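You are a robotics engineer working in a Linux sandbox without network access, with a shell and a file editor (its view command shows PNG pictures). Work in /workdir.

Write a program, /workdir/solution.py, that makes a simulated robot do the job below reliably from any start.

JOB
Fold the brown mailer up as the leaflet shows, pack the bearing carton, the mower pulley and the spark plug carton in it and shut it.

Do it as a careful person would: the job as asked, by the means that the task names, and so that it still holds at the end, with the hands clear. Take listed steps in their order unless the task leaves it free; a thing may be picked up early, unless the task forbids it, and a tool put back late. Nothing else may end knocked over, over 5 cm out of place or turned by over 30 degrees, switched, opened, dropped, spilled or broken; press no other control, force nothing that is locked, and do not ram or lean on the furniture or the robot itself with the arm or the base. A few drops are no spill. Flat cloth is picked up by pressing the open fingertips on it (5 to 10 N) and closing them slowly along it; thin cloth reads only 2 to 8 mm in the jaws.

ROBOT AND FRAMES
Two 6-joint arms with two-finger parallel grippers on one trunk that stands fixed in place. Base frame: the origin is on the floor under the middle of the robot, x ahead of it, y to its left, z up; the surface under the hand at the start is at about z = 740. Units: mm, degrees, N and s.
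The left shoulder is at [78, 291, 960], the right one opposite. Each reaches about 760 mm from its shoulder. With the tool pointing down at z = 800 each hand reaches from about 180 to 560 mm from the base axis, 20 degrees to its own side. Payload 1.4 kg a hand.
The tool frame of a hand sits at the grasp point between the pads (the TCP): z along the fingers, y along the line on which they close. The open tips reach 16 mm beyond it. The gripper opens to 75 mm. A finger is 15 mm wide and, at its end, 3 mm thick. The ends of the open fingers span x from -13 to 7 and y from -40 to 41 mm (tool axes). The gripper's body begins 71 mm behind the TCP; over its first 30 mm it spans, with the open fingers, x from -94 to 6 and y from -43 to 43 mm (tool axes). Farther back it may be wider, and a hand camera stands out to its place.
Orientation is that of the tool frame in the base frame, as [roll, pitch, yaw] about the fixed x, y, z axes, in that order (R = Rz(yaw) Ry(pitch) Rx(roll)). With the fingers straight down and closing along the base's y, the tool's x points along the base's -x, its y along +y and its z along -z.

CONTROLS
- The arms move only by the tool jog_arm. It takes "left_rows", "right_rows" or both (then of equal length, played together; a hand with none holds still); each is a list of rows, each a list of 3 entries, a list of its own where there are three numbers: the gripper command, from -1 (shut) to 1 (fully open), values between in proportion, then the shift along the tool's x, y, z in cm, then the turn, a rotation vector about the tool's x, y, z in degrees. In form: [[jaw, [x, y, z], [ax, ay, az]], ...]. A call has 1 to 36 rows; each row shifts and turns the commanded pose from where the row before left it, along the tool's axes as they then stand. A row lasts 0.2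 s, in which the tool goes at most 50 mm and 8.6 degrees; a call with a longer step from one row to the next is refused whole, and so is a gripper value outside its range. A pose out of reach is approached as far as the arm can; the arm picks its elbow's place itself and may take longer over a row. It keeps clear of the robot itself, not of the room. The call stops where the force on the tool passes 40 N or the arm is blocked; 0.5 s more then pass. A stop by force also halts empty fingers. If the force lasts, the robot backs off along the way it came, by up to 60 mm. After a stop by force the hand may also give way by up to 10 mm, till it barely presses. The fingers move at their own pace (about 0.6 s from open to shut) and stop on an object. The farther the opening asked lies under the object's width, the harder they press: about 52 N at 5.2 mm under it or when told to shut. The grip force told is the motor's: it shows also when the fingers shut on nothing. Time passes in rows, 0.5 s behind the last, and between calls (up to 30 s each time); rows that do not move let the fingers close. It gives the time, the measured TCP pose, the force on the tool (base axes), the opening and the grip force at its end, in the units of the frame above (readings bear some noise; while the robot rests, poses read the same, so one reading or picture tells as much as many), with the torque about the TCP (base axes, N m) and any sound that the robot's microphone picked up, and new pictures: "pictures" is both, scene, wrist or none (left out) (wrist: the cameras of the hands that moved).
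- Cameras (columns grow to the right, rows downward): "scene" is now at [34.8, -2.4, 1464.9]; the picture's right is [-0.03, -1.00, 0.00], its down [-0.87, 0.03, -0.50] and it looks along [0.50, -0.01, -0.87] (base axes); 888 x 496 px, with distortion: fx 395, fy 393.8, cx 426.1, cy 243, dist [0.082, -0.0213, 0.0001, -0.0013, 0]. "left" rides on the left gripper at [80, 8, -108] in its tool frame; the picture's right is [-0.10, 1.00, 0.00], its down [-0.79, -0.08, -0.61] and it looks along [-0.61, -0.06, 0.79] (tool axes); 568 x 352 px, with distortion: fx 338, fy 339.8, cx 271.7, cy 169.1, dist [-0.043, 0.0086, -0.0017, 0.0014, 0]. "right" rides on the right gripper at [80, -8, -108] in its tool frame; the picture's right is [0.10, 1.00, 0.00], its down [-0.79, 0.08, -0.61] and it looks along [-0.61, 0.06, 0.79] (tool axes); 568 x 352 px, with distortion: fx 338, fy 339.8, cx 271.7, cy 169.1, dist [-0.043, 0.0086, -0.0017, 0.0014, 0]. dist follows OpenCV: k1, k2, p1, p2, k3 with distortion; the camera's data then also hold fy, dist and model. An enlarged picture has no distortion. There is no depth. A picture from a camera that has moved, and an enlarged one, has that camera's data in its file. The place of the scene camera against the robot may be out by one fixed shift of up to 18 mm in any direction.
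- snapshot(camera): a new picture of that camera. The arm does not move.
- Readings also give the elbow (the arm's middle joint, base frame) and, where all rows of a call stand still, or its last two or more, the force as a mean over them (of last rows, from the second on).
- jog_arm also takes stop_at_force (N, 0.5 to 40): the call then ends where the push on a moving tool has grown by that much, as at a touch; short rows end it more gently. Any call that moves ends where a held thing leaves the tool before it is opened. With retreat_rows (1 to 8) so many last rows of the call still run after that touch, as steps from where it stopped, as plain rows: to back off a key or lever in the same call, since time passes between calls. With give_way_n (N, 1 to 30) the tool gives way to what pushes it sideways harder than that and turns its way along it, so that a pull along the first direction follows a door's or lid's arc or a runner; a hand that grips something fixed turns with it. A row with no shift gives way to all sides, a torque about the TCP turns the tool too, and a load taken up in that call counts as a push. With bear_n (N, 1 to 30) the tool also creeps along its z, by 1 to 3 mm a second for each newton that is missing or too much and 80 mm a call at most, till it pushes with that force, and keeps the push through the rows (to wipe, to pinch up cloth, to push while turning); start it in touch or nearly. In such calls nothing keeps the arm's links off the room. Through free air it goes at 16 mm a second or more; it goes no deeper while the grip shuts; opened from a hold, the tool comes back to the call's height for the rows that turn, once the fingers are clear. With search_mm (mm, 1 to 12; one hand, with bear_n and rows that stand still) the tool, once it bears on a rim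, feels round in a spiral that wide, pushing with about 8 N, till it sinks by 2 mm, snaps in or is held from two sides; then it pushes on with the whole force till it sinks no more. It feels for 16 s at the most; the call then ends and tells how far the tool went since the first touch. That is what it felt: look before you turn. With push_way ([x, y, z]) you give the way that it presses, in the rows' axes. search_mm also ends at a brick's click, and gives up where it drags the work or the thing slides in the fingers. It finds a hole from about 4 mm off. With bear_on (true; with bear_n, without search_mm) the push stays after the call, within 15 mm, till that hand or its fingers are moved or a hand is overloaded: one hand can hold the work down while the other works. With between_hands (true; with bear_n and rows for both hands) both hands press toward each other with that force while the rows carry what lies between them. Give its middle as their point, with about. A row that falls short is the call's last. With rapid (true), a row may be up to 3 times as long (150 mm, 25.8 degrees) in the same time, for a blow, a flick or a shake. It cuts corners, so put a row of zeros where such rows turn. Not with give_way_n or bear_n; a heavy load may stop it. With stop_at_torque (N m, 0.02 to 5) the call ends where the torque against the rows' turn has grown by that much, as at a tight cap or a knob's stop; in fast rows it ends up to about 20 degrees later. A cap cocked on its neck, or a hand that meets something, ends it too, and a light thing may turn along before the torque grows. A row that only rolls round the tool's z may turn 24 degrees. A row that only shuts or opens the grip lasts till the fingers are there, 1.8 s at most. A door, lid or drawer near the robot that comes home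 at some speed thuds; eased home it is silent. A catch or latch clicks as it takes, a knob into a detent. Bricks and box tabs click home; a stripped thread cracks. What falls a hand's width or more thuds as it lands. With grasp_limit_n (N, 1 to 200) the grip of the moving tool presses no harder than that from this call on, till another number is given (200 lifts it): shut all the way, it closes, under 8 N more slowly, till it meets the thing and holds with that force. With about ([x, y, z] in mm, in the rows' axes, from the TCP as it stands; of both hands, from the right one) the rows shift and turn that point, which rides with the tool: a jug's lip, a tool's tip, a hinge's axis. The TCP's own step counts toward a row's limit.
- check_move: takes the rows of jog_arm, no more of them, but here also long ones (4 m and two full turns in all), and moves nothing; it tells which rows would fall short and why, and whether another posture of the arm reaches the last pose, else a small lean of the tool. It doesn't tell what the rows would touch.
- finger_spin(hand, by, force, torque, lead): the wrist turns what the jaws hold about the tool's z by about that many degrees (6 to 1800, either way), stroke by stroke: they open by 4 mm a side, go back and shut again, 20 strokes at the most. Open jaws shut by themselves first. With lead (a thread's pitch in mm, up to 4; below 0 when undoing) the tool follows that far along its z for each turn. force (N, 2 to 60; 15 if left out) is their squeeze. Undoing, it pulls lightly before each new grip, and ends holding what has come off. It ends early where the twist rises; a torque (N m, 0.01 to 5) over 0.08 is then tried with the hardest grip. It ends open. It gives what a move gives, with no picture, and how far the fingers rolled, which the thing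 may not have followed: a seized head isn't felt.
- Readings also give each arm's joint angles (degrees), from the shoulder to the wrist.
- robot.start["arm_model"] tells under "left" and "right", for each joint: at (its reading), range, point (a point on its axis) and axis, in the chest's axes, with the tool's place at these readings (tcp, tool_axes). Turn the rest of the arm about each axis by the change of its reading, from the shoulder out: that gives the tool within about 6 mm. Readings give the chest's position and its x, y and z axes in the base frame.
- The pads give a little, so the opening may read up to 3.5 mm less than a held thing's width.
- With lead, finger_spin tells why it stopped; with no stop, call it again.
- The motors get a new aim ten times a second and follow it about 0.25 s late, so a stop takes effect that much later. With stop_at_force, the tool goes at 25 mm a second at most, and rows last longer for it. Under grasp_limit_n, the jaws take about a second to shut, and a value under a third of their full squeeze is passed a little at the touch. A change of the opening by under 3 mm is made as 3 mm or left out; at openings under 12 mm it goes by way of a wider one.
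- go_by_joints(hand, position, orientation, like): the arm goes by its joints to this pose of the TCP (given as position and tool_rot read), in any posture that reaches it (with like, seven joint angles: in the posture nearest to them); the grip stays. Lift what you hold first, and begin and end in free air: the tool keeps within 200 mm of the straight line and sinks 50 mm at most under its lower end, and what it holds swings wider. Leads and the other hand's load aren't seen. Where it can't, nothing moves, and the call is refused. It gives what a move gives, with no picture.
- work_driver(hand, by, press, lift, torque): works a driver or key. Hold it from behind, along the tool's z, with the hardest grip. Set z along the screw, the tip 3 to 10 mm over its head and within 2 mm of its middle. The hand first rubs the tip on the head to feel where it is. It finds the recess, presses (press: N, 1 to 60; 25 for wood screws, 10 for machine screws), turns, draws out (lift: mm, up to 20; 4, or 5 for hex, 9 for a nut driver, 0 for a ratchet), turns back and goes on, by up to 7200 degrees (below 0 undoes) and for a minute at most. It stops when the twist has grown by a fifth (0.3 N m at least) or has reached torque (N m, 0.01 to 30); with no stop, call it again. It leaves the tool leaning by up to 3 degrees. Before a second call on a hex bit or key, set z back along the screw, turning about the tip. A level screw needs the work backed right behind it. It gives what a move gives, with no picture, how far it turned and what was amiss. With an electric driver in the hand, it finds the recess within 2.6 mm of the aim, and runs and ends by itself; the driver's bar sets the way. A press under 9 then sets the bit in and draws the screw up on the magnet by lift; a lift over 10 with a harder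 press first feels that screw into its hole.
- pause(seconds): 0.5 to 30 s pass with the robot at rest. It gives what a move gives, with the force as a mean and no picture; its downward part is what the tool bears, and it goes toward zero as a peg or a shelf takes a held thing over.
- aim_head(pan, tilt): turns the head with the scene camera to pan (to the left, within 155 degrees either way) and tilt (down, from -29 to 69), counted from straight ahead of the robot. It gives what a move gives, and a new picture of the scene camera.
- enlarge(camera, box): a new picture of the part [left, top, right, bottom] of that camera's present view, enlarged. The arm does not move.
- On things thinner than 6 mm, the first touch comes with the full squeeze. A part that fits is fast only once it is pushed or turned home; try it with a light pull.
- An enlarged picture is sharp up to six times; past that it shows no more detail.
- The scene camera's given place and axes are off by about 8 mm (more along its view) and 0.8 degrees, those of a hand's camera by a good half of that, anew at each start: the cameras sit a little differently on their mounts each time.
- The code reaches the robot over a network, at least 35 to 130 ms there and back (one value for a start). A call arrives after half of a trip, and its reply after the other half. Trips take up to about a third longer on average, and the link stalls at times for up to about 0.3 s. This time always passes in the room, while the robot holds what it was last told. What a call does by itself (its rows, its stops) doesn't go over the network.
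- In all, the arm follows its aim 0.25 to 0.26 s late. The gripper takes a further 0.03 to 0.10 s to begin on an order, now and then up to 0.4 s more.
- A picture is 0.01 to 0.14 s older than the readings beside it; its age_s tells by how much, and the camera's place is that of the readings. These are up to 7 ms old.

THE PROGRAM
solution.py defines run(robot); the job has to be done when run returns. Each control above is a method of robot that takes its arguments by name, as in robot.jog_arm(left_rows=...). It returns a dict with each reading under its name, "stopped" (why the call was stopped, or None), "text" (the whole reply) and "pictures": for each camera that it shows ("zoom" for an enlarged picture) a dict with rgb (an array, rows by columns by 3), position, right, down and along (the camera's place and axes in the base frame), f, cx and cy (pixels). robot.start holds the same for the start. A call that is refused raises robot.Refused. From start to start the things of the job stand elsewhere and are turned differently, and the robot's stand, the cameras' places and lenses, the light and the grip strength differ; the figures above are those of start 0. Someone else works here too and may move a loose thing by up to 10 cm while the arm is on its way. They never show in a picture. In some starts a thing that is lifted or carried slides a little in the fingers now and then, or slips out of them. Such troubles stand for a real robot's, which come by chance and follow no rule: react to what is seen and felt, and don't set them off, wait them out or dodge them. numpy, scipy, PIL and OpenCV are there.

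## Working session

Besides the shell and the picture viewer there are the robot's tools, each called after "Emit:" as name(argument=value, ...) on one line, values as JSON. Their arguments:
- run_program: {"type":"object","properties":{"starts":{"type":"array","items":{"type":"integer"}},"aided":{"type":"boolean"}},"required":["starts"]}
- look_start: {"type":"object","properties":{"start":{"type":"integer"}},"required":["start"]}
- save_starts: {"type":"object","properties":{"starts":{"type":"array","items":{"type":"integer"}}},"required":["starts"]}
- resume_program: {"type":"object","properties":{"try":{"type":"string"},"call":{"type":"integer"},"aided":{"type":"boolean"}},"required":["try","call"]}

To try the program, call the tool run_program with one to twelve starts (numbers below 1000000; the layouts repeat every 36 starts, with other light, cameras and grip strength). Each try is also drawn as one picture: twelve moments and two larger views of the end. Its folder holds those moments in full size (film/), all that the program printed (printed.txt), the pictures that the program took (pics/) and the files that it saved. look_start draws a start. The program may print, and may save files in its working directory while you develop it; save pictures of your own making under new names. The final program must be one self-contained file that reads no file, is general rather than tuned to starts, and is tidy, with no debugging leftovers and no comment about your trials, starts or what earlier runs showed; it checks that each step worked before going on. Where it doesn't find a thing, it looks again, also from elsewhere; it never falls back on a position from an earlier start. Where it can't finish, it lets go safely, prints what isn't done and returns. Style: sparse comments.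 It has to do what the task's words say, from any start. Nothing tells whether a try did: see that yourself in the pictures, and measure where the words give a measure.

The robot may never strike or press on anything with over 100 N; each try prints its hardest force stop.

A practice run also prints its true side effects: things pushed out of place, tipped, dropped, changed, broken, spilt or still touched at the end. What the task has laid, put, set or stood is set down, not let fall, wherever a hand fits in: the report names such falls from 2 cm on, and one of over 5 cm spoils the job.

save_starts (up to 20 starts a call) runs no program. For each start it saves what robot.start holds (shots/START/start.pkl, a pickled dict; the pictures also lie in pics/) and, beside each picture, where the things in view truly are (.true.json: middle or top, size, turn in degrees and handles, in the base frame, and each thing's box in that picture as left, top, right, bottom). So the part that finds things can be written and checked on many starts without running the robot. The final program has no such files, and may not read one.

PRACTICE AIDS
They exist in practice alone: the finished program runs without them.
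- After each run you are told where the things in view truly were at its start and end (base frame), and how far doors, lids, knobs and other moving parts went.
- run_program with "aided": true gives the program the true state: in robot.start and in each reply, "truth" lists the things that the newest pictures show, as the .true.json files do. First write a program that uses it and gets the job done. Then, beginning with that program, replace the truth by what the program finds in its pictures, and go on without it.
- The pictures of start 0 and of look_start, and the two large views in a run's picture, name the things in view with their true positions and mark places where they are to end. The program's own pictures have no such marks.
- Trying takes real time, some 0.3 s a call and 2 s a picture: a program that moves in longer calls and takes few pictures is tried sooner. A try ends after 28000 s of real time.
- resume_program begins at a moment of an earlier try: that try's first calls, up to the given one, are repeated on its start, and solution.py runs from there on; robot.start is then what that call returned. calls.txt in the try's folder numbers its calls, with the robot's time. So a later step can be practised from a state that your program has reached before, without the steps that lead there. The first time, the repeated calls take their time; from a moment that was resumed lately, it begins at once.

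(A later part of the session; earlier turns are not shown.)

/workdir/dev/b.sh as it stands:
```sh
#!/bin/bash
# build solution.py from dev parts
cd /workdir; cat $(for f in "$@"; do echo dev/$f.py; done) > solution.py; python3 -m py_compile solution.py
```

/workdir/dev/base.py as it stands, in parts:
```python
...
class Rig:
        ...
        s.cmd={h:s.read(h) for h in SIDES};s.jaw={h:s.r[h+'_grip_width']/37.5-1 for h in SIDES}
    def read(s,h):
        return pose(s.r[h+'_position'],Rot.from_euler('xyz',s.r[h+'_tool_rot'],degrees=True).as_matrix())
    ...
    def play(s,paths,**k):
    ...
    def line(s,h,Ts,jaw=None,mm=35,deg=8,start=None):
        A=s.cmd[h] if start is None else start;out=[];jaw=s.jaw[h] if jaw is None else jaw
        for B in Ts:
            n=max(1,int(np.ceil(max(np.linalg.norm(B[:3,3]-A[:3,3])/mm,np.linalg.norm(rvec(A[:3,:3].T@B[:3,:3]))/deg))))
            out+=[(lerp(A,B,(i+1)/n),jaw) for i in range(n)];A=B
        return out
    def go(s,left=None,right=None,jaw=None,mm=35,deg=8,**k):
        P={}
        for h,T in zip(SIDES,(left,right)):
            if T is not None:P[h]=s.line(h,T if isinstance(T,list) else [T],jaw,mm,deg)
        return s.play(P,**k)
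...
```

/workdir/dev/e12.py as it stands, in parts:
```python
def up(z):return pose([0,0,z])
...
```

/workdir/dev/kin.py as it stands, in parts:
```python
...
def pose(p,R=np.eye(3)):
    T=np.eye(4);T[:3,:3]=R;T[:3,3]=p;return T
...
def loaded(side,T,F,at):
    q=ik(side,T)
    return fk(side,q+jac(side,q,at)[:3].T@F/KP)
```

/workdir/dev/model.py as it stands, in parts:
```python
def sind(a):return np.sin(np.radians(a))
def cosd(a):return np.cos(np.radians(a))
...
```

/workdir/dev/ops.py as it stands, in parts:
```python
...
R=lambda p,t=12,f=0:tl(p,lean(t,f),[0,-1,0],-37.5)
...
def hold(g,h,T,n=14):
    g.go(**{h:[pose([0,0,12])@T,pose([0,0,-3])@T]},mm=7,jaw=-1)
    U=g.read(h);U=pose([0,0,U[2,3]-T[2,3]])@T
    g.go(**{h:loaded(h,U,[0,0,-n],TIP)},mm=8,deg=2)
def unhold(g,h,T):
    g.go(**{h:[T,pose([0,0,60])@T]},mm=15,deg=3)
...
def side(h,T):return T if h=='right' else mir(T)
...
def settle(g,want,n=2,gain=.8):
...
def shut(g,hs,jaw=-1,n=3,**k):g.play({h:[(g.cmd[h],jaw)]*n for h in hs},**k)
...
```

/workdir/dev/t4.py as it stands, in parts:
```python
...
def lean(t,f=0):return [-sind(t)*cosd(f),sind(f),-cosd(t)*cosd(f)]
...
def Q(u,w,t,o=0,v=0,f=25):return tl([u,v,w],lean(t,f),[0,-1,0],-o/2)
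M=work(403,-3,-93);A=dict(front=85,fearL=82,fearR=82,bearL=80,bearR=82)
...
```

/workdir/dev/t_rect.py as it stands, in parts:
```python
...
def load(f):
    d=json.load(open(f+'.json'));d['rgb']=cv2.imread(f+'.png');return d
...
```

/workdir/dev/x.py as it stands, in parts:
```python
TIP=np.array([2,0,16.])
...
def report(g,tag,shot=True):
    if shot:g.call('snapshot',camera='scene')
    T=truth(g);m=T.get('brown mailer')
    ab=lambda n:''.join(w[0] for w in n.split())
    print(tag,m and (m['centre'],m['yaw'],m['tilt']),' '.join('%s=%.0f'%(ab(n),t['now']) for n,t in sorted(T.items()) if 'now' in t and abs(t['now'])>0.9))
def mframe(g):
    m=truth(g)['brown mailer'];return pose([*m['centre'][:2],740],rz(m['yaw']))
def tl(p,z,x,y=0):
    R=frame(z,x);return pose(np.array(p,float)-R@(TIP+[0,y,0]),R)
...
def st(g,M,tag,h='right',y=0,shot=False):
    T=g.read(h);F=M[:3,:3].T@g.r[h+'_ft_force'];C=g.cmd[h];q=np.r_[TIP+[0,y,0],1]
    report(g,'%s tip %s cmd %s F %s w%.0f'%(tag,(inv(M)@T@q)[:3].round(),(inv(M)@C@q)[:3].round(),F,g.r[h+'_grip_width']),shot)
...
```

```bash
cd /workdir
cat > dev/e11.py <<'E'
def roll(g,h,held=False):
    o='left' if h=='right' else 'right';M=mframe(g)
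    S=lambda T:M@side(h,T)
    H=lambda w:S(tl([-10,-10,w],lean(-22,20),[0,-1,0]))
    if not held:
        g.play({o:g.line(o,[H(130),H(30)],-1),h:g.line(h,[S(R([265,0,120],12,10)),S(R([263,0,20],12,10))],1)})
        settle(g,{o:H(30),h:S(R([263,0,20],12,10))})
        hold(g,o,H(3),22);report(g,'held');M=mframe(g)
    V=lambda fu,fw:M[:3,:3]@[fu if h=='right' else -fu,0,fw]
    sg=-1 if h=='right' else 1
    def P(a):
        r=np.interp(a,[0,70,90,130],[68,66,56,47]);N=np.interp(a,[0,50,75,100],[5,5,1,-1]);Ft=np.interp(a,[0,25,90,130],[1,4.5,4.5,6.5])
        cu,cw=np.interp(a,[60,130],[179,174]),np.interp(a,[60,130],[-1,6])
        return loaded(h,S(R([cu+r*cosd(a),0,cw+r*sind(a)],12,10)),V(-N*cosd(a)-Ft*sind(a),-N*sind(a)+Ft*cosd(a)),TIP+[0,sg*37.5,0])
    g.go(**{h:[S(R([260,0,-3],12,10)),loaded(h,S(R([247,0,-2],12,10)),V(-5,0),TIP)]+[P(a) for a in range(0,101,5)]},mm=7,pictures='scene');report(g,'lift',0)
    g.go(**{h:[P(a) for a in range(105,136,5)]},mm=7);report(g,'135',0)
    g.go(**{h:[P(a) for a in range(140,166,5)]},mm=7,pictures='both');report(g,'165',0)
    g.go(**{h:[S(R([140,0,40],12,10)),S(R([170,0,60],12,10)),S(R([200,0,58],12,10)),S(R([255,0,70],12,10)),S(R([285,0,100],12,10))]},mm=10);report(g,'set')
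    g.go(**{h:[S(Q(275,60,58)),S(Q(265,11,58))]},jaw=-1,mm=20);settle(g,{h:S(Q(265,11,58))})
    A=lambda a,r,t=58,F=4:loaded(h,S(Q(108.2+r*cosd(a)+3*sind(a),1.5+r*sind(a)-3*cosd(a),t)),V(-F*sind(a),F*cosd(a)),TIP)
    g.go(**{h:[S(Q(200,7,58)),S(Q(185,5,58)),A(7,68),A(15,64),A(25,58),A(35,52)]},mm=8,pictures='both');report(g,'35',0)
    g.go(**{h:[A(a,np.interp(a,[35,70],[52,44]),58,5) for a in range(40,71,5)]},mm=8);report(g,'70',0)
    g.go(**{h:[A(a,44,58,6) for a in range(75,91,5)]},mm=8,pictures='both');st(g,M,'90',h)
    def K(w,t,k,fw=0,fu=6):return loaded(h,S(Q(111,w,t,k)),V(-fu,-fw),TIP+[0,sg*k/2,0]),k/37.5-1
    g.play({h:[K(46,58,k) for k in np.linspace(5,68,12)]});report(g,'open',0)
    g.play({h:[K(*x) for x in np.linspace((46,58,68,0),(48,28,56,5),10)]},pictures='both');st(g,M,'t28',h)
    g.play({h:[K(*x) for x in np.linspace((48,28,56,5),(46,0,44,5),10)]},pictures='both');st(g,M,'t0',h)
    g.play({h:[K(*x) for x in np.linspace((46,0,44,5,6),(20,0,42,9,4),10)]},pictures='both');st(g,M,'low',h)
    g.play({h:[K(*x) for x in np.linspace((20,0,42,9,4),(20,0,9,3,0),8)]+[(K(20,0,9,3,0)[0],-1)]*3},pictures='both');st(g,M,'shut',h)
    g.play({h:[(S(Q(118,22,0,26)),26/37.5-1)]*3});st(g,M,'open',h)
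    g.go(**{h:S(Q(118,110,0,26))},mm=15,pictures='both');report(g,'out',0)
    if not held:unhold(g,o,H(3));report(g,'done')
def run(robot):
    g=Rig(robot);report(g,'start')
    roll(g,'right')
E
dev/b.sh kin model base x ops e10 e11
```

```text
(no output)
```

Emit:
resume_program(try="runs/033_start7", call=139, aided=true)

```text
start 7: the program ran to its end; ended at 476 s after 27 calls; force stops 0; side effects: none; picture: runs/037_start7/film.png
truly, at the start (base frame, mm): brown mailer middle [367.0, -46.0, 741.0], turned -90.0 degrees; bearing carton middle [418.0, 270.0, 748.0], turned 34.0 degrees; brown mailer inside top [371.0, -46.0, 743.0], turned -90.0 degrees; mower pulley middle [452.0, -342.0, 748.0], turned -23.0 degrees; spark plug carton middle [492.0, 403.0, 749.0], turned -170.0 degrees; brown mailer left inner wall middle [368.0, 169.0, 741.0], turned to 0.0 degrees (shut 90.0, open 0.0); brown mailer right front ear middle [268.0, -180.0, 741.0], turned to -0.0 degrees (shut 90.0, open 0.0); brown mailer right outer wall middle [367.0, -188.0, 741.0], turned to 0.0 degrees (shut 90.0, open 0.0); brown mailer front wall middle [268.0, -45.0, 741.0], turned to 0.0 degrees (shut 90.0, open 0.0); brown mailer left wall top middle [368.0, 133.0, 741.0], turned to 0.0 degrees (shut 90.0, open 0.0); brown mailer right wall top middle [366.0, -225.0, 741.0], turned to 0.0 degrees (shut 90.0, open 0.0); brown mailer left outer wall middle [368.0, 96.0, 741.0], turned to 0.0 degrees (shut 90.0, open 0.0); brown mailer left front ear middle [269.0, 90.0, 741.0], turned to -0.0 degrees (shut 90.0, open 0.0); brown mailer right inner wall middle [366.0, -261.0, 741.0], turned to 0.0 degrees (shut 90.0, open 0.0); brown mailer right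 back ear middle [465.0, -181.0, 741.0], turned to 0.0 degrees (shut 90.0, open 0.0); brown mailer back wall middle [467.0, -46.0, 741.0], turned to -0.0 degrees (shut 90.0, open 0.0)
truly, at the end (base frame, mm): brown mailer middle [429.0, 1.0, 741.0], turned -104.0 degrees; bearing carton middle [427.0, 297.0, 748.0], turned 34.0 degrees; brown mailer inside top [433.0, 0.0, 743.0], turned -104.0 degrees; mower pulley middle [452.0, -342.0, 748.0], turned -23.0 degrees; brown mailer front wall middle [360.0, 18.0, 775.0], turned to 82.8 degrees (shut 90.0, open 0.0); brown mailer right front ear middle [359.0, -101.0, 777.0], turned to 67.2 degrees (shut 90.0, open 0.0); brown mailer right back ear middle [447.0, -116.0, 780.0], turned to 80.3 degrees (shut 90.0, open 0.0); brown mailer back wall middle [502.0, -17.0, 774.0], turned to 75.3 degrees (shut 90.0, open 0.0); brown mailer right inner wall middle [386.0, -172.0, 781.0], turned to 10.6 degrees (shut 90.0, open 0.0); brown mailer right lid wing middle [502.0, -142.0, 869.0], turned to -10.0 degrees (shut 90.0, open 0.0); brown mailer left front ear middle [415.0, 117.0, 777.0], turned to 82.1 degrees (shut 90.0, open 0.0); brown mailer left back ear middle [500.0, 98.0, 780.0], turned to 78.1 degrees (shut 90.0, open 0.0); brown mailer lid middle [526.0, -23.0, 869.0], turned to -0.6 degrees (shut 90.0, open 0.0); brown mailer right outer wall middle [395.0, -136.0, 742.0], turned to 0.0 degrees (shut 90.0, open 0.0); brown mailer right wall top middle [387.0, -170.0, 745.0], turned to 76.8 degrees (shut 90.0, open 0.0); brown mailer left outer wall middle [463.0, 139.0, 742.0], turned to 0.0 degrees (shut 90.0, open 0.0)
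truly, parts that move: brown mailer left inner wall turns from 90 (shut) to 0 (open) degrees: 0 at the start, 0 to 0.8 on the way, 0.8 at the end; brown mailer right front ear turns from 90 (shut) to 0 (open) degrees: -0 at the start, -0 to 101.5 on the way, 67.2 at the end; brown mailer right outer wall turns from 90 (shut) to 0 (open) degrees: 0 at the start, 0 to 11.8 on the way, 0 at the end; brown mailer front wall turns from 90 (shut) to 0 (open) degrees: 0 at the start, 0 to 84.8 on the way, 82.8 at the end; brown mailer left wall top turns from 90 (shut) to 0 (open) degrees: 0 at the start, 0 to 1.2 on the way, 0.8 at the end; brown mailer right wall top turns from 90 (shut) to 0 (open) degrees: 0 at the start, -0.2 to 149 on the way, 76.8 at the end; brown mailer left outer wall turns from 90 (shut) to 0 (open) degrees: 0 at the start, 0 to 0.7 on the way, 0 at the end; brown mailer left front ear turns from 90 (shut) to 0 (open) degrees: -0 at the start, -0 to 82.4 on the way, 82.1 at the end
start ([429.0, 1.0, 741.0], -104.0, 0) bw=82 fw=85 lfe=82 rbe=78 rfe=81 rlw=-10
held ([429.0, 1.0, 741.0], -104.0, 0) bw=82 fw=85 lbe=78 lfe=82 rbe=78 rfe=81 rlw=-10
lift ([429.0, 1.0, 741.0], -104.0, 0) bw=80 fw=85 lbe=78 lfe=82 rbe=78 rfe=81 riw=24 rlw=-10 row=12 rwt=84
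135 ([429.0, 1.0, 741.0], -104.0, 0) bw=79 fw=85 lbe=78 lfe=82 rbe=86 rfe=86 riw=22 rlw=-10 row=5 rwt=125
165 ([429.0, 1.0, 741.0], -104.0, 0) bw=76 fw=85 lbe=78 lfe=82 rbe=101 rfe=102 riw=22 rlw=-10 rwt=149
set ([429.0, 1.0, 741.0], -104.0, 0) bw=76 fw=83 lbe=78 lfe=82 rbe=82 rfe=83 riw=11 rlw=-10 rwt=77
35 ([429.0, 1.0, 741.0], -104.0, 0) bw=76 fw=83 lbe=78 lfe=82 rbe=82 rfe=83 riw=14 rlw=-10 row=4 rwt=117
70 ([429.0, 1.0, 741.0], -104.0, 0) bw=76 fw=83 lbe=78 lfe=82 rbe=82 rfe=83 riw=13 rlw=-10 row=1 rwt=110
90 tip [96. -2. 62.] cmd [97. -4. 59.] F [0.8 0.5 1.8] w0 ([429.0, 1.0, 741.0], -104.0, 0) bw=76 fw=83 lbe=78 lfe=82 rbe=82 rfe=83 riw=13 rlw=-10 rwt=104
open ([429.0, 1.0, 741.0], -104.0, 0) bw=76 fw=83 lbe=78 lfe=82 rbe=82 rfe=83 riw=12 rlw=-10 rwt=94
t28 tip [65. -9. 67.] cmd [ 67. -11.  64.] F [ 1.1 -0.8  0.3] w55 ([429.0, 1.0, 741.0], -104.0, 0) bw=76 fw=84 lbe=78 lfe=82 rbe=82 rfe=83 riw=11 rlw=-10 rwt=77
t0 tip [47. -2. 49.] cmd [49. -2. 47.] F [0.9 0.3 0.5] w43 ([429.0, 1.0, 741.0], -104.0, 0) bw=76 fw=84 lbe=78 lfe=82 rbe=82 rfe=83 riw=11 rlw=-10 rwt=77
low tip [ 68. -12.  11.] cmd [ 73. -14.   6.] F [-0.5  0.2  1.4] w43 ([429.0, 1.0, 741.0], -104.0, 0) bw=76 fw=84 lbe=78 lfe=82 rbe=82 rfe=62 riw=11 rlw=-10 rwt=77
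shut tip [109.  -6.  11.] cmd [113.  -8.  12.] F [-0.7  1.1 -0.9] w0 ([429.0, 1.0, 741.0], -104.0, 0) bw=75 fw=83 lbe=78 lfe=82 rbe=80 rfe=55 riw=11 rlw=-10 rwt=77
open tip [106.   1.  18.] cmd [105.  -0.  22.] F [ 3.1 -1.1 -0.6] w26 ([429.0, 1.0, 741.0], -104.0, 0) bw=75 fw=83 lbe=78 lfe=82 rbe=80 rfe=56 riw=11 rlw=-10 rwt=77
out ([429.0, 1.0, 741.0], -104.0, 0) bw=75 fw=83 lbe=78 lfe=82 rbe=80 rfe=67 riw=11 rlw=-10 rwt=77
done ([429.0, 1.0, 741.0], -104.0, 0) bw=75 fw=83 lbe=78 lfe=82 rbe=80 rfe=67 riw=11 rlw=-10 rwt=77
```

```bash
cd /workdir; tail -n +140 runs/037_start7/calls.txt | tr '\n' ';'
python3 - <<'E'
s=open('/workdir/dev/e11.py').read()
a=s.index("    g.go(**{h:[S(R([260,0,-3]");b=s.index("    g.go(**{h:[A(a,np.interp")
s=s[:a]+'''    if not held:
        g.go(**{h:[S(R([260,0,-3],12,10)),loaded(h,S(R([247,0,-2],12,10)),V(-5,0),TIP)]+[P(a) for a in range(0,141,5)]},mm=7,pictures='scene');report(g,'lift',0)
    G=lambda u,w,t,k=0:S(tl([u,0,w],lean(t,20),[0,-1,0],-k/2))
    g.play({h:g.line(h,[G(150,42,12,75),G(182,50,8,75)],1,10)+[(G(179+k/2,48-(75-k)/6,0),k/37.5-1) for k in ()]});report(g,'back',0)
    g.play({h:[(G(np.interp(k,[20,75],[187,182]),np.interp(k,[20,75],[42,50]),np.interp(k,[20,75],[0,8]),k),k/37.5-1) for k in np.linspace(70,20,7)]})
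    g.play({h:[(G(177,42,0),-1)]*3},pictures='both');st(g,M,'pinch',h)
    def L(a):
        t=-.4*a;return loaded(h,G(108.2+68.5*cosd(a)+40*sind(t),1.5+68.5*sind(a)+40*cosd(t),t),V(-4.5*sind(a),4.5*cosd(a)),TIP)
    g.go(**{h:[L(a) for a in range(0,51,5)]},mm=7,pictures='both');st(g,M,'lifted',h)
    g.go(**{h:G(160,72,-8)},mm=10);shut(g,[h],0);report(g,'let',0)
    g.go(**{h:[G(165,120,0),G(230,120,30)]},mm=20);report(g,'set')
    g.go(**{h:[S(Q(215,50,58)),S(Q(200,10,58))]},jaw=-1,mm=20);settle(g,{h:S(Q(200,10,58))})
    A=lambda a,r,t=58,F=4:loaded(h,S(Q(108.2+r*cosd(a)+3*sind(a),1.5+r*sind(a)-3*cosd(a),t)),V(-F*sind(a),F*cosd(a)),TIP)
    g.go(**{h:[S(Q(160,10,58)),A(25,54,58,2),A(35,52)]},mm=8,pictures='both');report(g,'35',0)
'''+s[b:]
s=s.replace("roll(g,'right')","roll(g,'right',True)")
open('/workdir/dev/e11.py','w').write(s)
E
dev/b.sh kin model base x ops e10 e11
```

```text
140 416.3 s snapshot;141 418.7 s jog_arm;142 419.6 s jog_arm;143 420.4 s jog_arm;144 422.1 s jog_arm;145 425.7 s jog_arm;146 425.8 s snapshot;147 433.6 s jog_arm;148 435.6 s jog_arm;149 437.4 s jog_arm;150 442.6 s jog_arm;151 442.7 s snapshot;152 445.3 s jog_arm;153 446.1 s jog_arm;154 446.9 s jog_arm;155 451.6 s jog_arm;156 453.8 s jog_arm;157 455.2 s jog_arm;158 458.2 s jog_arm;159 461.3 s jog_arm;160 464.4 s jog_arm;161 467.0 s jog_arm;162 470.2 s jog_arm;163 471.4 s jog_arm;164 473.2 s jog_arm;165 476.4 s jog_arm;166 476.4 s snapshot;
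```

```bash
cd /workdir; python3 - <<'E'
s=open('/workdir/dev/e11.py').read()
s=s.replace("    if not held:\n        g.go(**{h:[S(R([260","    if 1:\n        g.go(**{h:[S(R([260").replace("cw+r*sind(a)],12,10)","cw+r*sind(a)],12,np.interp(a,[0,70],[10,20]))")
open('/workdir/dev/e11.py','w').write(s)
E
dev/b.sh kin model base x ops e10 e11
```

```text
(no output)
```

Emit:
resume_program(try="runs/037_start7", call=145, aided=true)

```text
start 7: the program ran to its end; ended at 480 s after 25 calls; force stops 0; side effects: spares box right inner is still touched; picture: runs/038_start7/film.png
truly, at the start (base frame, mm): brown mailer middle [367.0, -46.0, 741.0], turned -90.0 degrees; bearing carton middle [418.0, 270.0, 748.0], turned 34.0 degrees; brown mailer inside top [371.0, -46.0, 743.0], turned -90.0 degrees; mower pulley middle [452.0, -342.0, 748.0], turned -23.0 degrees; spark plug carton middle [492.0, 403.0, 749.0], turned -170.0 degrees; brown mailer left inner wall middle [368.0, 169.0, 741.0], turned to 0.0 degrees (shut 90.0, open 0.0); brown mailer right front ear middle [268.0, -180.0, 741.0], turned to -0.0 degrees (shut 90.0, open 0.0); brown mailer right outer wall middle [367.0, -188.0, 741.0], turned to 0.0 degrees (shut 90.0, open 0.0); brown mailer front wall middle [268.0, -45.0, 741.0], turned to 0.0 degrees (shut 90.0, open 0.0); brown mailer left wall top middle [368.0, 133.0, 741.0], turned to 0.0 degrees (shut 90.0, open 0.0); brown mailer right wall top middle [366.0, -225.0, 741.0], turned to 0.0 degrees (shut 90.0, open 0.0); brown mailer left outer wall middle [368.0, 96.0, 741.0], turned to 0.0 degrees (shut 90.0, open 0.0); brown mailer left front ear middle [269.0, 90.0, 741.0], turned to -0.0 degrees (shut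 90.0, open 0.0); brown mailer right inner wall middle [366.0, -261.0, 741.0], turned to 0.0 degrees (shut 90.0, open 0.0); brown mailer right back ear middle [465.0, -181.0, 741.0], turned to 0.0 degrees (shut 90.0, open 0.0); brown mailer back wall middle [467.0, -46.0, 741.0], turned to -0.0 degrees (shut 90.0, open 0.0)
truly, at the end (base frame, mm): brown mailer middle [438.0, 13.0, 741.0], turned -101.0 degrees; bearing carton middle [426.0, 300.0, 748.0], turned 32.0 degrees; brown mailer inside top [442.0, 12.0, 743.0], turned -101.0 degrees; mower pulley middle [452.0, -342.0, 748.0], turned -23.0 degrees; brown mailer right inner wall middle [414.0, -107.0, 825.0], turned to 68.1 degrees (shut 90.0, open 0.0); brown mailer right wall top middle [410.0, -131.0, 801.0], turned to 16.0 degrees (shut 90.0, open 0.0); brown mailer front wall middle [368.0, 27.0, 774.0], turned to 81.5 degrees (shut 90.0, open 0.0); brown mailer back wall middle [509.0, -1.0, 775.0], turned to 79.6 degrees (shut 90.0, open 0.0); brown mailer right front ear middle [376.0, -85.0, 778.0], turned to 83.3 degrees (shut 90.0, open 0.0); brown mailer right outer wall middle [414.0, -112.0, 769.0], turned to 56.1 degrees (shut 90.0, open 0.0); brown mailer right back ear middle [459.0, -102.0, 779.0], turned to 82.3 degrees (shut 90.0, open 0.0); brown mailer left front ear middle [417.0, 128.0, 778.0], turned to 82.1 degrees (shut 90.0, open 0.0); brown mailer right lid wing middle [508.0, -125.0, 872.0], turned to -10.0 degrees (shut 90.0, open 0.0); brown mailer left back ear middle [501.0, 114.0, 778.0], turned to 78.1 degrees (shut 90.0, open 0.0); brown mailer left outer wall middle [465.0, 153.0, 742.0], turned to 0.1 degrees (shut 90.0, open 0.0); brown mailer lid middle [527.0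, -4.0, 871.0], turned to -0.4 degrees (shut 90.0, open 0.0)
truly, parts that move: brown mailer left inner wall turns from 90 (shut) to 0 (open) degrees: 0 at the start, 0 to 0 on the way, 0 at the end; brown mailer right front ear turns from 90 (shut) to 0 (open) degrees: -0 at the start, -0 to 92.6 on the way, 83.3 at the end; brown mailer right outer wall turns from 90 (shut) to 0 (open) degrees: 0 at the start, 0 to 90.7 on the way, 56.1 at the end; brown mailer front wall turns from 90 (shut) to 0 (open) degrees: 0 at the start, 0 to 84.6 on the way, 81.5 at the end; brown mailer left wall top turns from 90 (shut) to 0 (open) degrees: 0 at the start, 0 to 0.8 on the way, 0.7 at the end; brown mailer right wall top turns from 90 (shut) to 0 (open) degrees: 0 at the start, 0 to 34.3 on the way, 16 at the end; brown mailer left outer wall turns from 90 (shut) to 0 (open) degrees: 0 at the start, 0 to 0.2 on the way, 0.1 at the end; brown mailer left front ear turns from 90 (shut) to 0 (open) degrees: -0 at the start, -0 to 82.2 on the way, 82.1 at the end
start ([429.0, 1.0, 741.0], -104.0, 0) bw=82 fw=85 lbe=78 lfe=82 rbe=78 rfe=81 rlw=-10
lift ([429.0, 1.0, 741.0], -104.0, 0) bw=82 fw=85 lbe=78 lfe=82 rbe=78 rfe=81 riw=61 rlw=-10 rwt=7
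back ([429.0, 1.0, 741.0], -104.0, 0) bw=82 fw=85 lbe=78 lfe=82 rbe=78 rfe=81 riw=61 rlw=-10 rwt=7
pinch tip [176.  -0.  41.] cmd [177.  -0.  42.] F [-0.7 -0.7 -0.9] w0 ([429.0, 1.0, 741.0], -104.0, 0) bw=82 fw=85 lbe=78 lfe=82 rbe=76 rfe=81 riw=61 rlw=-10 rwt=7
lifted tip [114.   8.  97.] cmd [115.   8.  99.] F [ 3.  -1.3 -0.1] w0 ([429.0, 1.0, 741.0], -104.0, 0) bw=82 fw=85 lbe=78 lfe=82 rbe=76 rfe=81 riw=61 rlw=-10 rwt=7
let ([429.0, 1.0, 741.0], -104.0, 0) bw=82 fw=85 lbe=78 lfe=82 rbe=76 rfe=81 riw=61 rlw=-10 rwt=7
set ([429.0, 1.0, 741.0], -104.0, 0) bw=82 fw=85 lbe=78 lfe=82 rbe=76 rfe=81 riw=61 rlw=-10 rwt=7
35 ([434.0, 10.0, 741.0], -102.0, 0) bw=80 fw=84 lbe=78 lfe=82 rbe=76 rfe=81 riw=62 rlw=-10 row=18 rwt=9
70 ([436.0, 12.0, 741.0], -101.0, 0) bw=76 fw=82 lbe=78 lfe=82 rbe=86 rfe=87 riw=62 rlw=-10 row=76 rwt=9
90 tip [97.  6. 70.] cmd [97. -4. 59.] F [2.  1.  3.1] w0 ([436.0, 12.0, 741.0], -101.0, 0) bw=76 fw=82 lbe=78 lfe=82 rbe=90 rfe=90 riw=62 rlw=-10 row=90 rwt=9
open ([436.0, 12.0, 741.0], -101.0, 0) bw=76 fw=82 lbe=78 lfe=82 rbe=89 rfe=89 riw=62 rlw=-10 row=87 rwt=9
t28 tip [70. -5. 65.] cmd [ 67. -11.  64.] F [ 3.3 -1.  -2.2] w56 ([436.0, 12.0, 741.0], -101.0, 0) bw=76 fw=82 lbe=78 lfe=82 rbe=90 rfe=90 riw=81 rlw=-10 row=90 rwt=11
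t0 tip [69. -4. 49.] cmd [49. -2. 47.] F [ 4.8 -2.   3.1] w44 ([436.0, 12.0, 741.0], -101.0, 0) bw=76 fw=82 lbe=78 lfe=82 rbe=92 rfe=93 riw=111 rlw=-10 row=91 rwt=15
low tip [71. -3. 41.] cmd [ 73. -14.   6.] F [ 4.4 -3.5 16.8] w42 ([436.0, 12.0, 741.0], -101.0, 0) bw=77 fw=82 lbe=78 lfe=82 rbe=92 rfe=92 riw=112 rlw=-10 row=91 rwt=21
shut tip [81. -1. 41.] cmd [113.  -8.  12.] F [ 0.7 -4.4 12.6] w27 ([436.0, 12.0, 741.0], -101.0, 0) bw=79 fw=82 lbe=78 lfe=82 rbe=90 rfe=90 riw=116 rlw=-10 row=90 rwt=32
open tip [81. -1. 42.] cmd [105.  -0.  22.] F [ 0.7 -3.5  8.8] w28 ([436.0, 12.0, 741.0], -101.0, 0) bw=79 fw=82 lbe=78 lfe=82 rbe=90 rfe=90 riw=113 rlw=-10 row=89 rwt=34
   >> stopped in row 5 (right hand): the held thing left the tool; the commanded pose is now the measured one
out ([438.0, 13.0, 741.0], -101.0, 0) bw=80 fw=82 lbe=78 lfe=82 rbe=82 rfe=83 riw=68 rlw=-10 row=56 rwt=16
```

```bash
cd /workdir
python3 - <<'E'
s=open('/workdir/dev/e11.py').read()
s=s.replace("    if 1:\n        g.go(**{h:[S(R([260","    if 0:\n        g.go(**{h:[S(R([260")
s=s.replace("    g.play({h:g.line(h,[G(150,42,12,75),G(182,50,8,75)],1,10)","    g.play({h:g.line(h,[G(215,100,8,75),G(215,50,8,75),G(182,50,8,75)],1,15)")
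s=s.replace("g.line(h,[G(215,100,8,75),G(215,50,8,75),G(182,50,8,75)],1,15)","g.line(h,[G(215,100,8,75),G(215,50,8,75),G(186,50,8,75)],1,15)")
open('/workdir/dev/e11.py','w').write(s)
E
dev/b.sh kin model base x ops e10 e11
```

```text
(no output)
```

Emit:
resume_program(try="runs/037_start7", call=151, aided=true)

```text
start 7: the program ran to its end; ended at 487 s after 22 calls; force stops 0; side effects: none; picture: runs/039_start7/film.png
truly, at the start (base frame, mm): brown mailer middle [367.0, -46.0, 741.0], turned -90.0 degrees; bearing carton middle [418.0, 270.0, 748.0], turned 34.0 degrees; brown mailer inside top [371.0, -46.0, 743.0], turned -90.0 degrees; mower pulley middle [452.0, -342.0, 748.0], turned -23.0 degrees; spark plug carton middle [492.0, 403.0, 749.0], turned -170.0 degrees; brown mailer left inner wall middle [368.0, 169.0, 741.0], turned to 0.0 degrees (shut 90.0, open 0.0); brown mailer right front ear middle [268.0, -180.0, 741.0], turned to -0.0 degrees (shut 90.0, open 0.0); brown mailer right outer wall middle [367.0, -188.0, 741.0], turned to 0.0 degrees (shut 90.0, open 0.0); brown mailer front wall middle [268.0, -45.0, 741.0], turned to 0.0 degrees (shut 90.0, open 0.0); brown mailer left wall top middle [368.0, 133.0, 741.0], turned to 0.0 degrees (shut 90.0, open 0.0); brown mailer right wall top middle [366.0, -225.0, 741.0], turned to 0.0 degrees (shut 90.0, open 0.0); brown mailer left outer wall middle [368.0, 96.0, 741.0], turned to 0.0 degrees (shut 90.0, open 0.0); brown mailer left front ear middle [269.0, 90.0, 741.0], turned to -0.0 degrees (shut 90.0, open 0.0); brown mailer right inner wall middle [366.0, -261.0, 741.0], turned to 0.0 degrees (shut 90.0, open 0.0); brown mailer right back ear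 middle [465.0, -181.0, 741.0], turned to 0.0 degrees (shut 90.0, open 0.0); brown mailer back wall middle [467.0, -46.0, 741.0], turned to -0.0 degrees (shut 90.0, open 0.0)
truly, at the end (base frame, mm): brown mailer middle [430.0, -8.0, 741.0], turned -108.0 degrees; bearing carton middle [427.0, 300.0, 748.0], turned 36.0 degrees; brown mailer inside top [434.0, -9.0, 743.0], turned -108.0 degrees; mower pulley middle [452.0, -342.0, 748.0], turned -23.0 degrees; brown mailer right wall top middle [397.0, -112.0, 810.0], turned to 66.7 degrees (shut 90.0, open 0.0); brown mailer right inner wall middle [407.0, -83.0, 793.0], turned to 59.7 degrees (shut 90.0, open 0.0); brown mailer front wall middle [362.0, 13.0, 774.0], turned to 82.1 degrees (shut 90.0, open 0.0); brown mailer right outer wall middle [397.0, -113.0, 775.0], turned to 86.8 degrees (shut 90.0, open 0.0); brown mailer back wall middle [498.0, -30.0, 775.0], turned to 82.0 degrees (shut 90.0, open 0.0); brown mailer right back ear middle [438.0, -121.0, 778.0], turned to 89.0 degrees (shut 90.0, open 0.0); brown mailer left front ear middle [423.0, 108.0, 778.0], turned to 81.9 degrees (shut 90.0, open 0.0); brown mailer right lid wing middle [479.0, -152.0, 873.0], turned to -9.9 degrees (shut 90.0, open 0.0); brown mailer left back ear middle [504.0, 85.0, 778.0], turned to 78.0 degrees (shut 90.0, open 0.0); brown mailer left outer wall middle [473.0, 127.0, 742.0], turned to 0.5 degrees (shut 90.0, open 0.0); brown mailer lid middle [512.0, -34.0, 872.0], turned to -0.4 degrees (shut 90.0, open 0.0); brown mailer left wall top middle [484.0, 162.0, 742.0], turned to 0.3 degrees (shut 90.0, open 0.0)
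truly, parts that move: brown mailer left inner wall turns from 90 (shut) to 0 (open) degrees: 0 at the start, 0 to 0 on the way, 0 at the end; brown mailer right front ear turns from 90 (shut) to 0 (open) degrees: -0 at the start, -0 to 107.9 on the way, 89.5 at the end; brown mailer right outer wall turns from 90 (shut) to 0 (open) degrees: 0 at the start, 0 to 92.8 on the way, 86.8 at the end; brown mailer front wall turns from 90 (shut) to 0 (open) degrees: 0 at the start, 0 to 84.6 on the way, 82.1 at the end; brown mailer left wall top turns from 90 (shut) to 0 (open) degrees: 0 at the start, 0 to 0.7 on the way, 0.3 at the end; brown mailer right wall top turns from 90 (shut) to 0 (open) degrees: 0 at the start, 0 to 149 on the way, 66.7 at the end; brown mailer left outer wall turns from 90 (shut) to 0 (open) degrees: 0 at the start, -0.2 to 0.5 on the way, 0.5 at the end; brown mailer left front ear turns from 90 (shut) to 0 (open) degrees: -0 at the start, -0 to 82.2 on the way, 81.9 at the end
start ([429.0, 1.0, 741.0], -104.0, 0) bw=76 fw=83 lbe=78 lfe=82 rbe=82 rfe=83 riw=11 rlw=-10 rwt=77
back ([429.0, 1.0, 741.0], -104.0, 0) bw=76 fw=83 lbe=78 lfe=82 rbe=82 rfe=83 riw=11 rlw=-10 rwt=77
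pinch tip [175.   1.  46.] cmd [177.  -0.  42.] F [ 0.7 -0.4 -0.3] w2 ([429.0, 2.0, 741.0], -104.0, 0) bw=76 fw=83 lbe=78 lfe=82 rbe=82 rfe=83 riw=11 rlw=-10 rwt=78
lifted tip [129.  -1.  98.] cmd [115.   8.  99.] F [ 0.3  3.1 -1.6] w2 ([429.0, 1.0, 741.0], -104.0, 0) bw=76 fw=83 lbe=78 lfe=82 rbe=82 rfe=83 riw=5 rlw=-10 row=54 rwt=49
let ([429.0, 1.0, 741.0], -104.0, 0) bw=76 fw=83 lbe=78 lfe=82 rbe=82 rfe=83 riw=7 rlw=-10 row=23 rwt=66
set ([429.0, 1.0, 741.0], -104.0, 0) bw=76 fw=83 lbe=78 lfe=82 rbe=82 rfe=83 riw=7 rlw=-10 row=23
35 ([429.0, 1.0, 741.0], -104.0, 0) bw=76 fw=83 lbe=78 lfe=82 rbe=82 rfe=83 riw=7 rlw=-10 row=46 rwt=66
70 ([429.0, 1.0, 741.0], -104.0, 0) bw=76 fw=82 lbe=78 lfe=82 rbe=87 rfe=88 riw=7 rlw=-10 row=81 rwt=66
90 tip [108.  -0.  52.] cmd [97. -4. 59.] F [ 3.3  0.9 -2.9] w0 ([429.0, 1.0, 741.0], -104.0, 0) bw=76 fw=82 lbe=78 lfe=82 rbe=102 rfe=94 riw=7 rlw=-10 row=91 rwt=63
open ([431.0, 5.0, 741.0], -104.0, 0) bw=77 fw=81 lbe=78 lfe=82 rbe=94 rfe=91 riw=8 rlw=-10 row=88 rwt=64
t28 tip [75. -4. 64.] cmd [ 67. -11.  64.] F [ 5.2 -0.9  2.1] w57 ([431.0, 5.0, 741.0], -104.0, 0) bw=78 fw=81 lbe=78 lfe=82 rbe=102 rfe=108 riw=28 rlw=-10 row=93 rwt=58
t0 tip [74. -3. 53.] cmd [49. -2. 47.] F [ 9.2 -4.   5.9] w46 ([431.0, 5.0, 741.0], -104.0, 0) bw=78 fw=81 lbe=78 lfe=82 rbe=96 rfe=98 riw=77 rlw=-10 row=92 rwt=44
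   >> stopped in row 10 (right hand): the held thing left the tool; the commanded pose is now the measured one
low tip [57.  4. 30.] cmd [ 73. -14.   6.] F [ 1.  -0.5  8.8] w41 ([444.0, 25.0, 741.0], -104.0, 0) bw=79 fw=81 lbe=78 lfe=82 rbe=89 rfe=89 riw=101 rlw=-10 row=89 rwt=42
shut tip [73.  5. 28.] cmd [113.  -8.  12.] F [-5.2  1.4  5.2] w17 ([444.0, 24.0, 744.0], -105.0, 1) bw=81 fw=82 lfe=82 rbe=90 rfe=90 riw=116 rlw=-10 row=90 rwt=52
open tip [87.  8. 27.] cmd [105.  -0.  22.] F [0.5 0.4 0.7] w26 ([444.0, 3.0, 741.0], -106.0, 0) bw=82 fw=82 lfe=82 rbe=90 rfe=90 riw=106 rlw=-10 row=89 rwt=54
out ([430.0, -8.0, 741.0], -108.0, 0) bw=82 fw=82 lbe=78 lfe=82 rbe=89 riw=60 rlw=-10 row=87 rwt=67
```

```bash
cd /workdir; tail -n +152 runs/039_start7/calls.txt | tr '\n' ';'
cp dev/e11.py dev/e13.py; cat > dev/e11.py <<'E'
def run(robot):
    g=Rig(robot);report(g,'start');M=mframe(g);h='right';S=lambda T:M@side(h,T)
    g.go(left=g.cmd['left']@pose([0,0,-50]),mm=10)
    U=g.read('left');g.cmd['left']=U
    E=lambda w:M@side('left',tl([112,2,w],lean(0,12),[0,-1,0]))
    g.go(left=[up(50)@U,E(100)],jaw=-.1);settle(g,{'left':E(100)},3);report(g,'over')
    g.go(left=E(18),mm=12);settle(g,{'left':E(18)});shut(g,['left'],n=4,grasp_limit_n=15);st(g,M,'pinch','left')
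    g.go(left=loaded('left',E(10),[0,0,-8],TIP),mm=5,pictures='both');st(g,M,'down','left')
    g.play({h:[(g.cmd[h],18/37.5-1)]*2});st(g,M,'18',h)
    g.play({h:[(g.cmd[h],-1)]*3},pictures='both');st(g,M,'shut',h)
    g.play({h:[(g.cmd[h],-1)]*3},pictures='both');st(g,M,'shut',h)
    g.play({h:[(g.cmd[h],26/37.5-1)]*3});st(g,M,'open',h)
    g.play({h:[(g.cmd[h],-1)]*3},pictures='both');st(g,M,'shut',h)
    g.play({h:[(g.cmd[h],26/37.5-1)]*3});st(g,M,'open',h)
E
dev/b.sh kin model base x ops e10 e11
```

```text
152 442.8 s snapshot;153 445.6 s jog_arm;154 447.6 s jog_arm;155 448.9 s jog_arm;156 454.2 s jog_arm;157 456.0 s jog_arm;158 457.4 s jog_arm;159 459.4 s jog_arm;160 459.5 s snapshot;161 461.5 s jog_arm;162 462.3 s jog_arm;163 465.1 s jog_arm;164 467.3 s jog_arm;165 468.7 s jog_arm;166 471.7 s jog_arm;167 474.3 s jog_arm;168 476.9 s jog_arm;169 480.1 s jog_arm;170 481.1 s jog_arm;171 484.0 s jog_arm;172 485.2 s jog_arm;173 487.0 s jog_arm;
```

```bash
cd /workdir; cat > dev/res.py <<'E'
# usage: res.py left=037:425.7 right=039:485.2  -> dev/r.py with the commanded poses at those moments
import sys,pickle,glob
o={}
for a in sys.argv[1:]:
    h,x=a.split('=');n,t=x.split(':');L=pickle.load(open(glob.glob('/workdir/runs/%s_*/log.pkl'%n)[0],'rb'))
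    c,r=min(L,key=lambda e:abs(e[1]['clock']-float(t)));o[h]=c[h].round(6).tolist();print(h,r['clock'],c[h][:3,3].round(1),r[h+'_position'])
open('/workdir/dev/r.py','w').write('CMD=%r\n'%o)
E
python3 - <<'E'
s=open('/workdir/dev/base.py').read()
s=s.replace("    def read(s,h):","        s.cmd.update({h:np.array(T) for h,T in globals().get('CMD',{}).items()})\n    def read(s,h):",1)
open('/workdir/dev/base.py','w').write(s)
s=open('/workdir/dev/e11.py').read()
s=s.replace("""    g.go(left=g.cmd['left']@pose([0,0,-50]),mm=10)
    U=g.read('left');g.cmd['left']=U
""","""    U=g.read('left');g.go(left=U,mm=10,deg=3)
""")
open('/workdir/dev/e11.py','w').write(s)
E
python3 dev/res.py left=037:425.7 right=039:485.2; dev/b.sh kin model r base x ops e10 e11
```

```text
left 425.7 [349.1  86.1 686.3] [419.9, 26.2, 751.0]
right 485.2 [398.8 -99.7 777.3] [410.4, -85.4, 781.8]
```

Emit:
resume_program(try="runs/039_start7", call=172, aided=true)

```text
start 7: the program ran to its end; ended at 510 s after 18 calls; force stops 0; side effects: spares box left back ear is still touched; spares box right inner is still touched; spares box left front ear is still touched; spares box flap is still touched; picture: runs/040_start7/film.png
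truly, at the start (base frame, mm): brown mailer middle [367.0, -46.0, 741.0], turned -90.0 degrees; bearing carton middle [418.0, 270.0, 748.0], turned 34.0 degrees; brown mailer inside top [371.0, -46.0, 743.0], turned -90.0 degrees; mower pulley middle [452.0, -342.0, 748.0], turned -23.0 degrees; spark plug carton middle [492.0, 403.0, 749.0], turned -170.0 degrees; brown mailer left inner wall middle [368.0, 169.0, 741.0], turned to 0.0 degrees (shut 90.0, open 0.0); brown mailer right front ear middle [268.0, -180.0, 741.0], turned to -0.0 degrees (shut 90.0, open 0.0); brown mailer right outer wall middle [367.0, -188.0, 741.0], turned to 0.0 degrees (shut 90.0, open 0.0); brown mailer front wall middle [268.0, -45.0, 741.0], turned to 0.0 degrees (shut 90.0, open 0.0); brown mailer left wall top middle [368.0, 133.0, 741.0], turned to 0.0 degrees (shut 90.0, open 0.0); brown mailer right wall top middle [366.0, -225.0, 741.0], turned to 0.0 degrees (shut 90.0, open 0.0); brown mailer left outer wall middle [368.0, 96.0, 741.0], turned to 0.0 degrees (shut 90.0, open 0.0); brown mailer left front ear middle [269.0, 90.0, 741.0], turned to -0.0 degrees (shut 90.0, open 0.0); brown mailer right inner wall middle [366.0, -261.0, 741.0], turned to 0.0 degrees (shut 90.0, open 0.0); brown mailer right back ear middle [465.0, -181.0, 741.0], turned to 0.0 degrees (shut 90.0, open 0.0); brown mailer back wall middle [467.0, -46.0, 741.0], turned to -0.0 degrees (shut 90.0, open 0.0)
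truly, at the end (base frame, mm): brown mailer middle [441.0, 0.0, 741.0], turned -107.0 degrees; bearing carton middle [427.0, 300.0, 748.0], turned 36.0 degrees; brown mailer inside top [445.0, -1.0, 743.0], turned -107.0 degrees; mower pulley middle [452.0, -342.0, 748.0], turned -23.0 degrees; brown mailer right outer wall middle [409.0, -104.0, 775.0], turned to 89.1 degrees (shut 90.0, open 0.0); brown mailer right inner wall middle [413.0, -92.0, 778.0], turned to 95.8 degrees (shut 90.0, open 0.0); brown mailer right front ear middle [372.0, -89.0, 777.0], turned to 89.4 degrees (shut 90.0, open 0.0); brown mailer right wall top middle [410.0, -102.0, 810.0], turned to 72.2 degrees (shut 90.0, open 0.0); brown mailer left back ear middle [511.0, 90.0, 777.0], turned to 87.0 degrees (shut 90.0, open 0.0); brown mailer left front ear middle [434.0, 116.0, 777.0], turned to 81.9 degrees (shut 90.0, open 0.0); brown mailer left outer wall middle [482.0, 136.0, 742.0], turned to 0.0 degrees (shut 90.0, open 0.0); brown mailer left wall top middle [493.0, 171.0, 742.0], turned to 0.3 degrees (shut 90.0, open 0.0); brown mailer left inner wall middle [504.0, 206.0, 742.0], turned to 0.4 degrees (shut 90.0, open 0.0); brown mailer front wall middle [374.0, 20.0, 775.0], turned to 83.1 degrees (shut 90.0, open 0.0); brown mailer back wall middle [508.0, -21.0, 775.0], turned to 83.2 degrees (shut 90.0, open 0.0); brown mailer left lid wing middle [558.0, 92.0, 873.0], turned to 0.1 degrees (shut 90.0, open 0.0)
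truly, parts that move: brown mailer left inner wall turns from 90 (shut) to 0 (open) degrees: 0 at the start, 0 to 0.4 on the way, 0.4 at the end; brown mailer right front ear turns from 90 (shut) to 0 (open) degrees: -0 at the start, -0 to 107.9 on the way, 89.4 at the end; brown mailer right outer wall turns from 90 (shut) to 0 (open) degrees: 0 at the start, 0 to 92.8 on the way, 89.1 at the end; brown mailer front wall turns from 90 (shut) to 0 (open) degrees: 0 at the start, 0 to 83.4 on the way, 83.1 at the end; brown mailer left wall top turns from 90 (shut) to 0 (open) degrees: 0 at the start, 0 to 0.7 on the way, 0.3 at the end; brown mailer right wall top turns from 90 (shut) to 0 (open) degrees: 0 at the start, 0 to 77.7 on the way, 72.2 at the end; brown mailer left outer wall turns from 90 (shut) to 0 (open) degrees: 0 at the start, -0.2 to 0.3 on the way, 0 at the end; brown mailer left front ear turns from 90 (shut) to 0 (open) degrees: -0 at the start, -0 to 83.5 on the way, 81.9 at the end
start ([443.0, 3.0, 742.0], -106.0, 0) bw=82 fw=82 lfe=82 rbe=90 rfe=90 riw=106 rlw=-10 row=89 rwt=55
over ([440.0, -1.0, 741.0], -106.0, 0) bw=83 fw=83 lbe=78 lfe=82 rbe=89 rfe=89 riw=93 rlw=-10 row=89 rwt=68
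pinch tip [-109.    2.   17.] cmd [-112.    2.   18.] F [ 0.6 -1.  -0.4] w3 ([441.0, 0.0, 742.0], -107.0, 0) bw=83 fw=83 lbe=89 lfe=84 rbe=89 rfe=89 riw=92 row=89 rwt=71
down tip [-109.    1.   15.] cmd [-115.  -18.  -14.] F [-1.5 -7.8 10.5] w3 ([441.0, 0.0, 741.0], -107.0, 0) bw=83 fw=83 lbe=88 lfe=83 rbe=89 rfe=89 riw=92 row=89 rwt=71
18 tip [101.  -6.  24.] cmd [111.  -9.  22.] F [-1.3  0.6  1.3] w17 ([441.0, 0.0, 741.0], -107.0, 0) bw=83 fw=83 lbe=88 lfe=83 rbe=90 rfe=90 riw=99 row=89 rwt=72
shut tip [104.  -7.  24.] cmd [111.  -9.  22.] F [-0.7 -0.   1.6] w9 ([441.0, 0.0, 742.0], -107.0, 0) bw=83 fw=83 lbe=88 lfe=82 rfe=90 riw=110 row=90 rwt=70
shut tip [104.  -6.  24.] cmd [111.  -9.  22.] F [-1.1  2.   0.8] w9 ([441.0, 0.0, 742.0], -107.0, 0) bw=83 fw=83 lbe=87 lfe=82 rfe=90 riw=110 row=90 rwt=70
open tip [103.  -6.  24.] cmd [111.  -9.  22.] F [-1.1  0.4  0.6] w26 ([441.0, 0.0, 741.0], -107.0, 0) bw=83 fw=83 lbe=87 lfe=82 rfe=89 riw=97 row=89 rwt=72
shut tip [105.  -7.  23.] cmd [111.  -9.  22.] F [-0.5  0.6  1.9] w9 ([441.0, 0.0, 742.0], -107.0, 0) bw=83 fw=83 lbe=87 lfe=82 rfe=90 riw=110 row=90 rwt=70
open tip [103.  -8.  23.] cmd [111.  -9.  22.] F [-0.2 -0.2  1.5] w26 ([441.0, 0.0, 741.0], -107.0, 0) bw=83 fw=83 lbe=87 lfe=82 rfe=89 riw=96 row=89 rwt=72
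```

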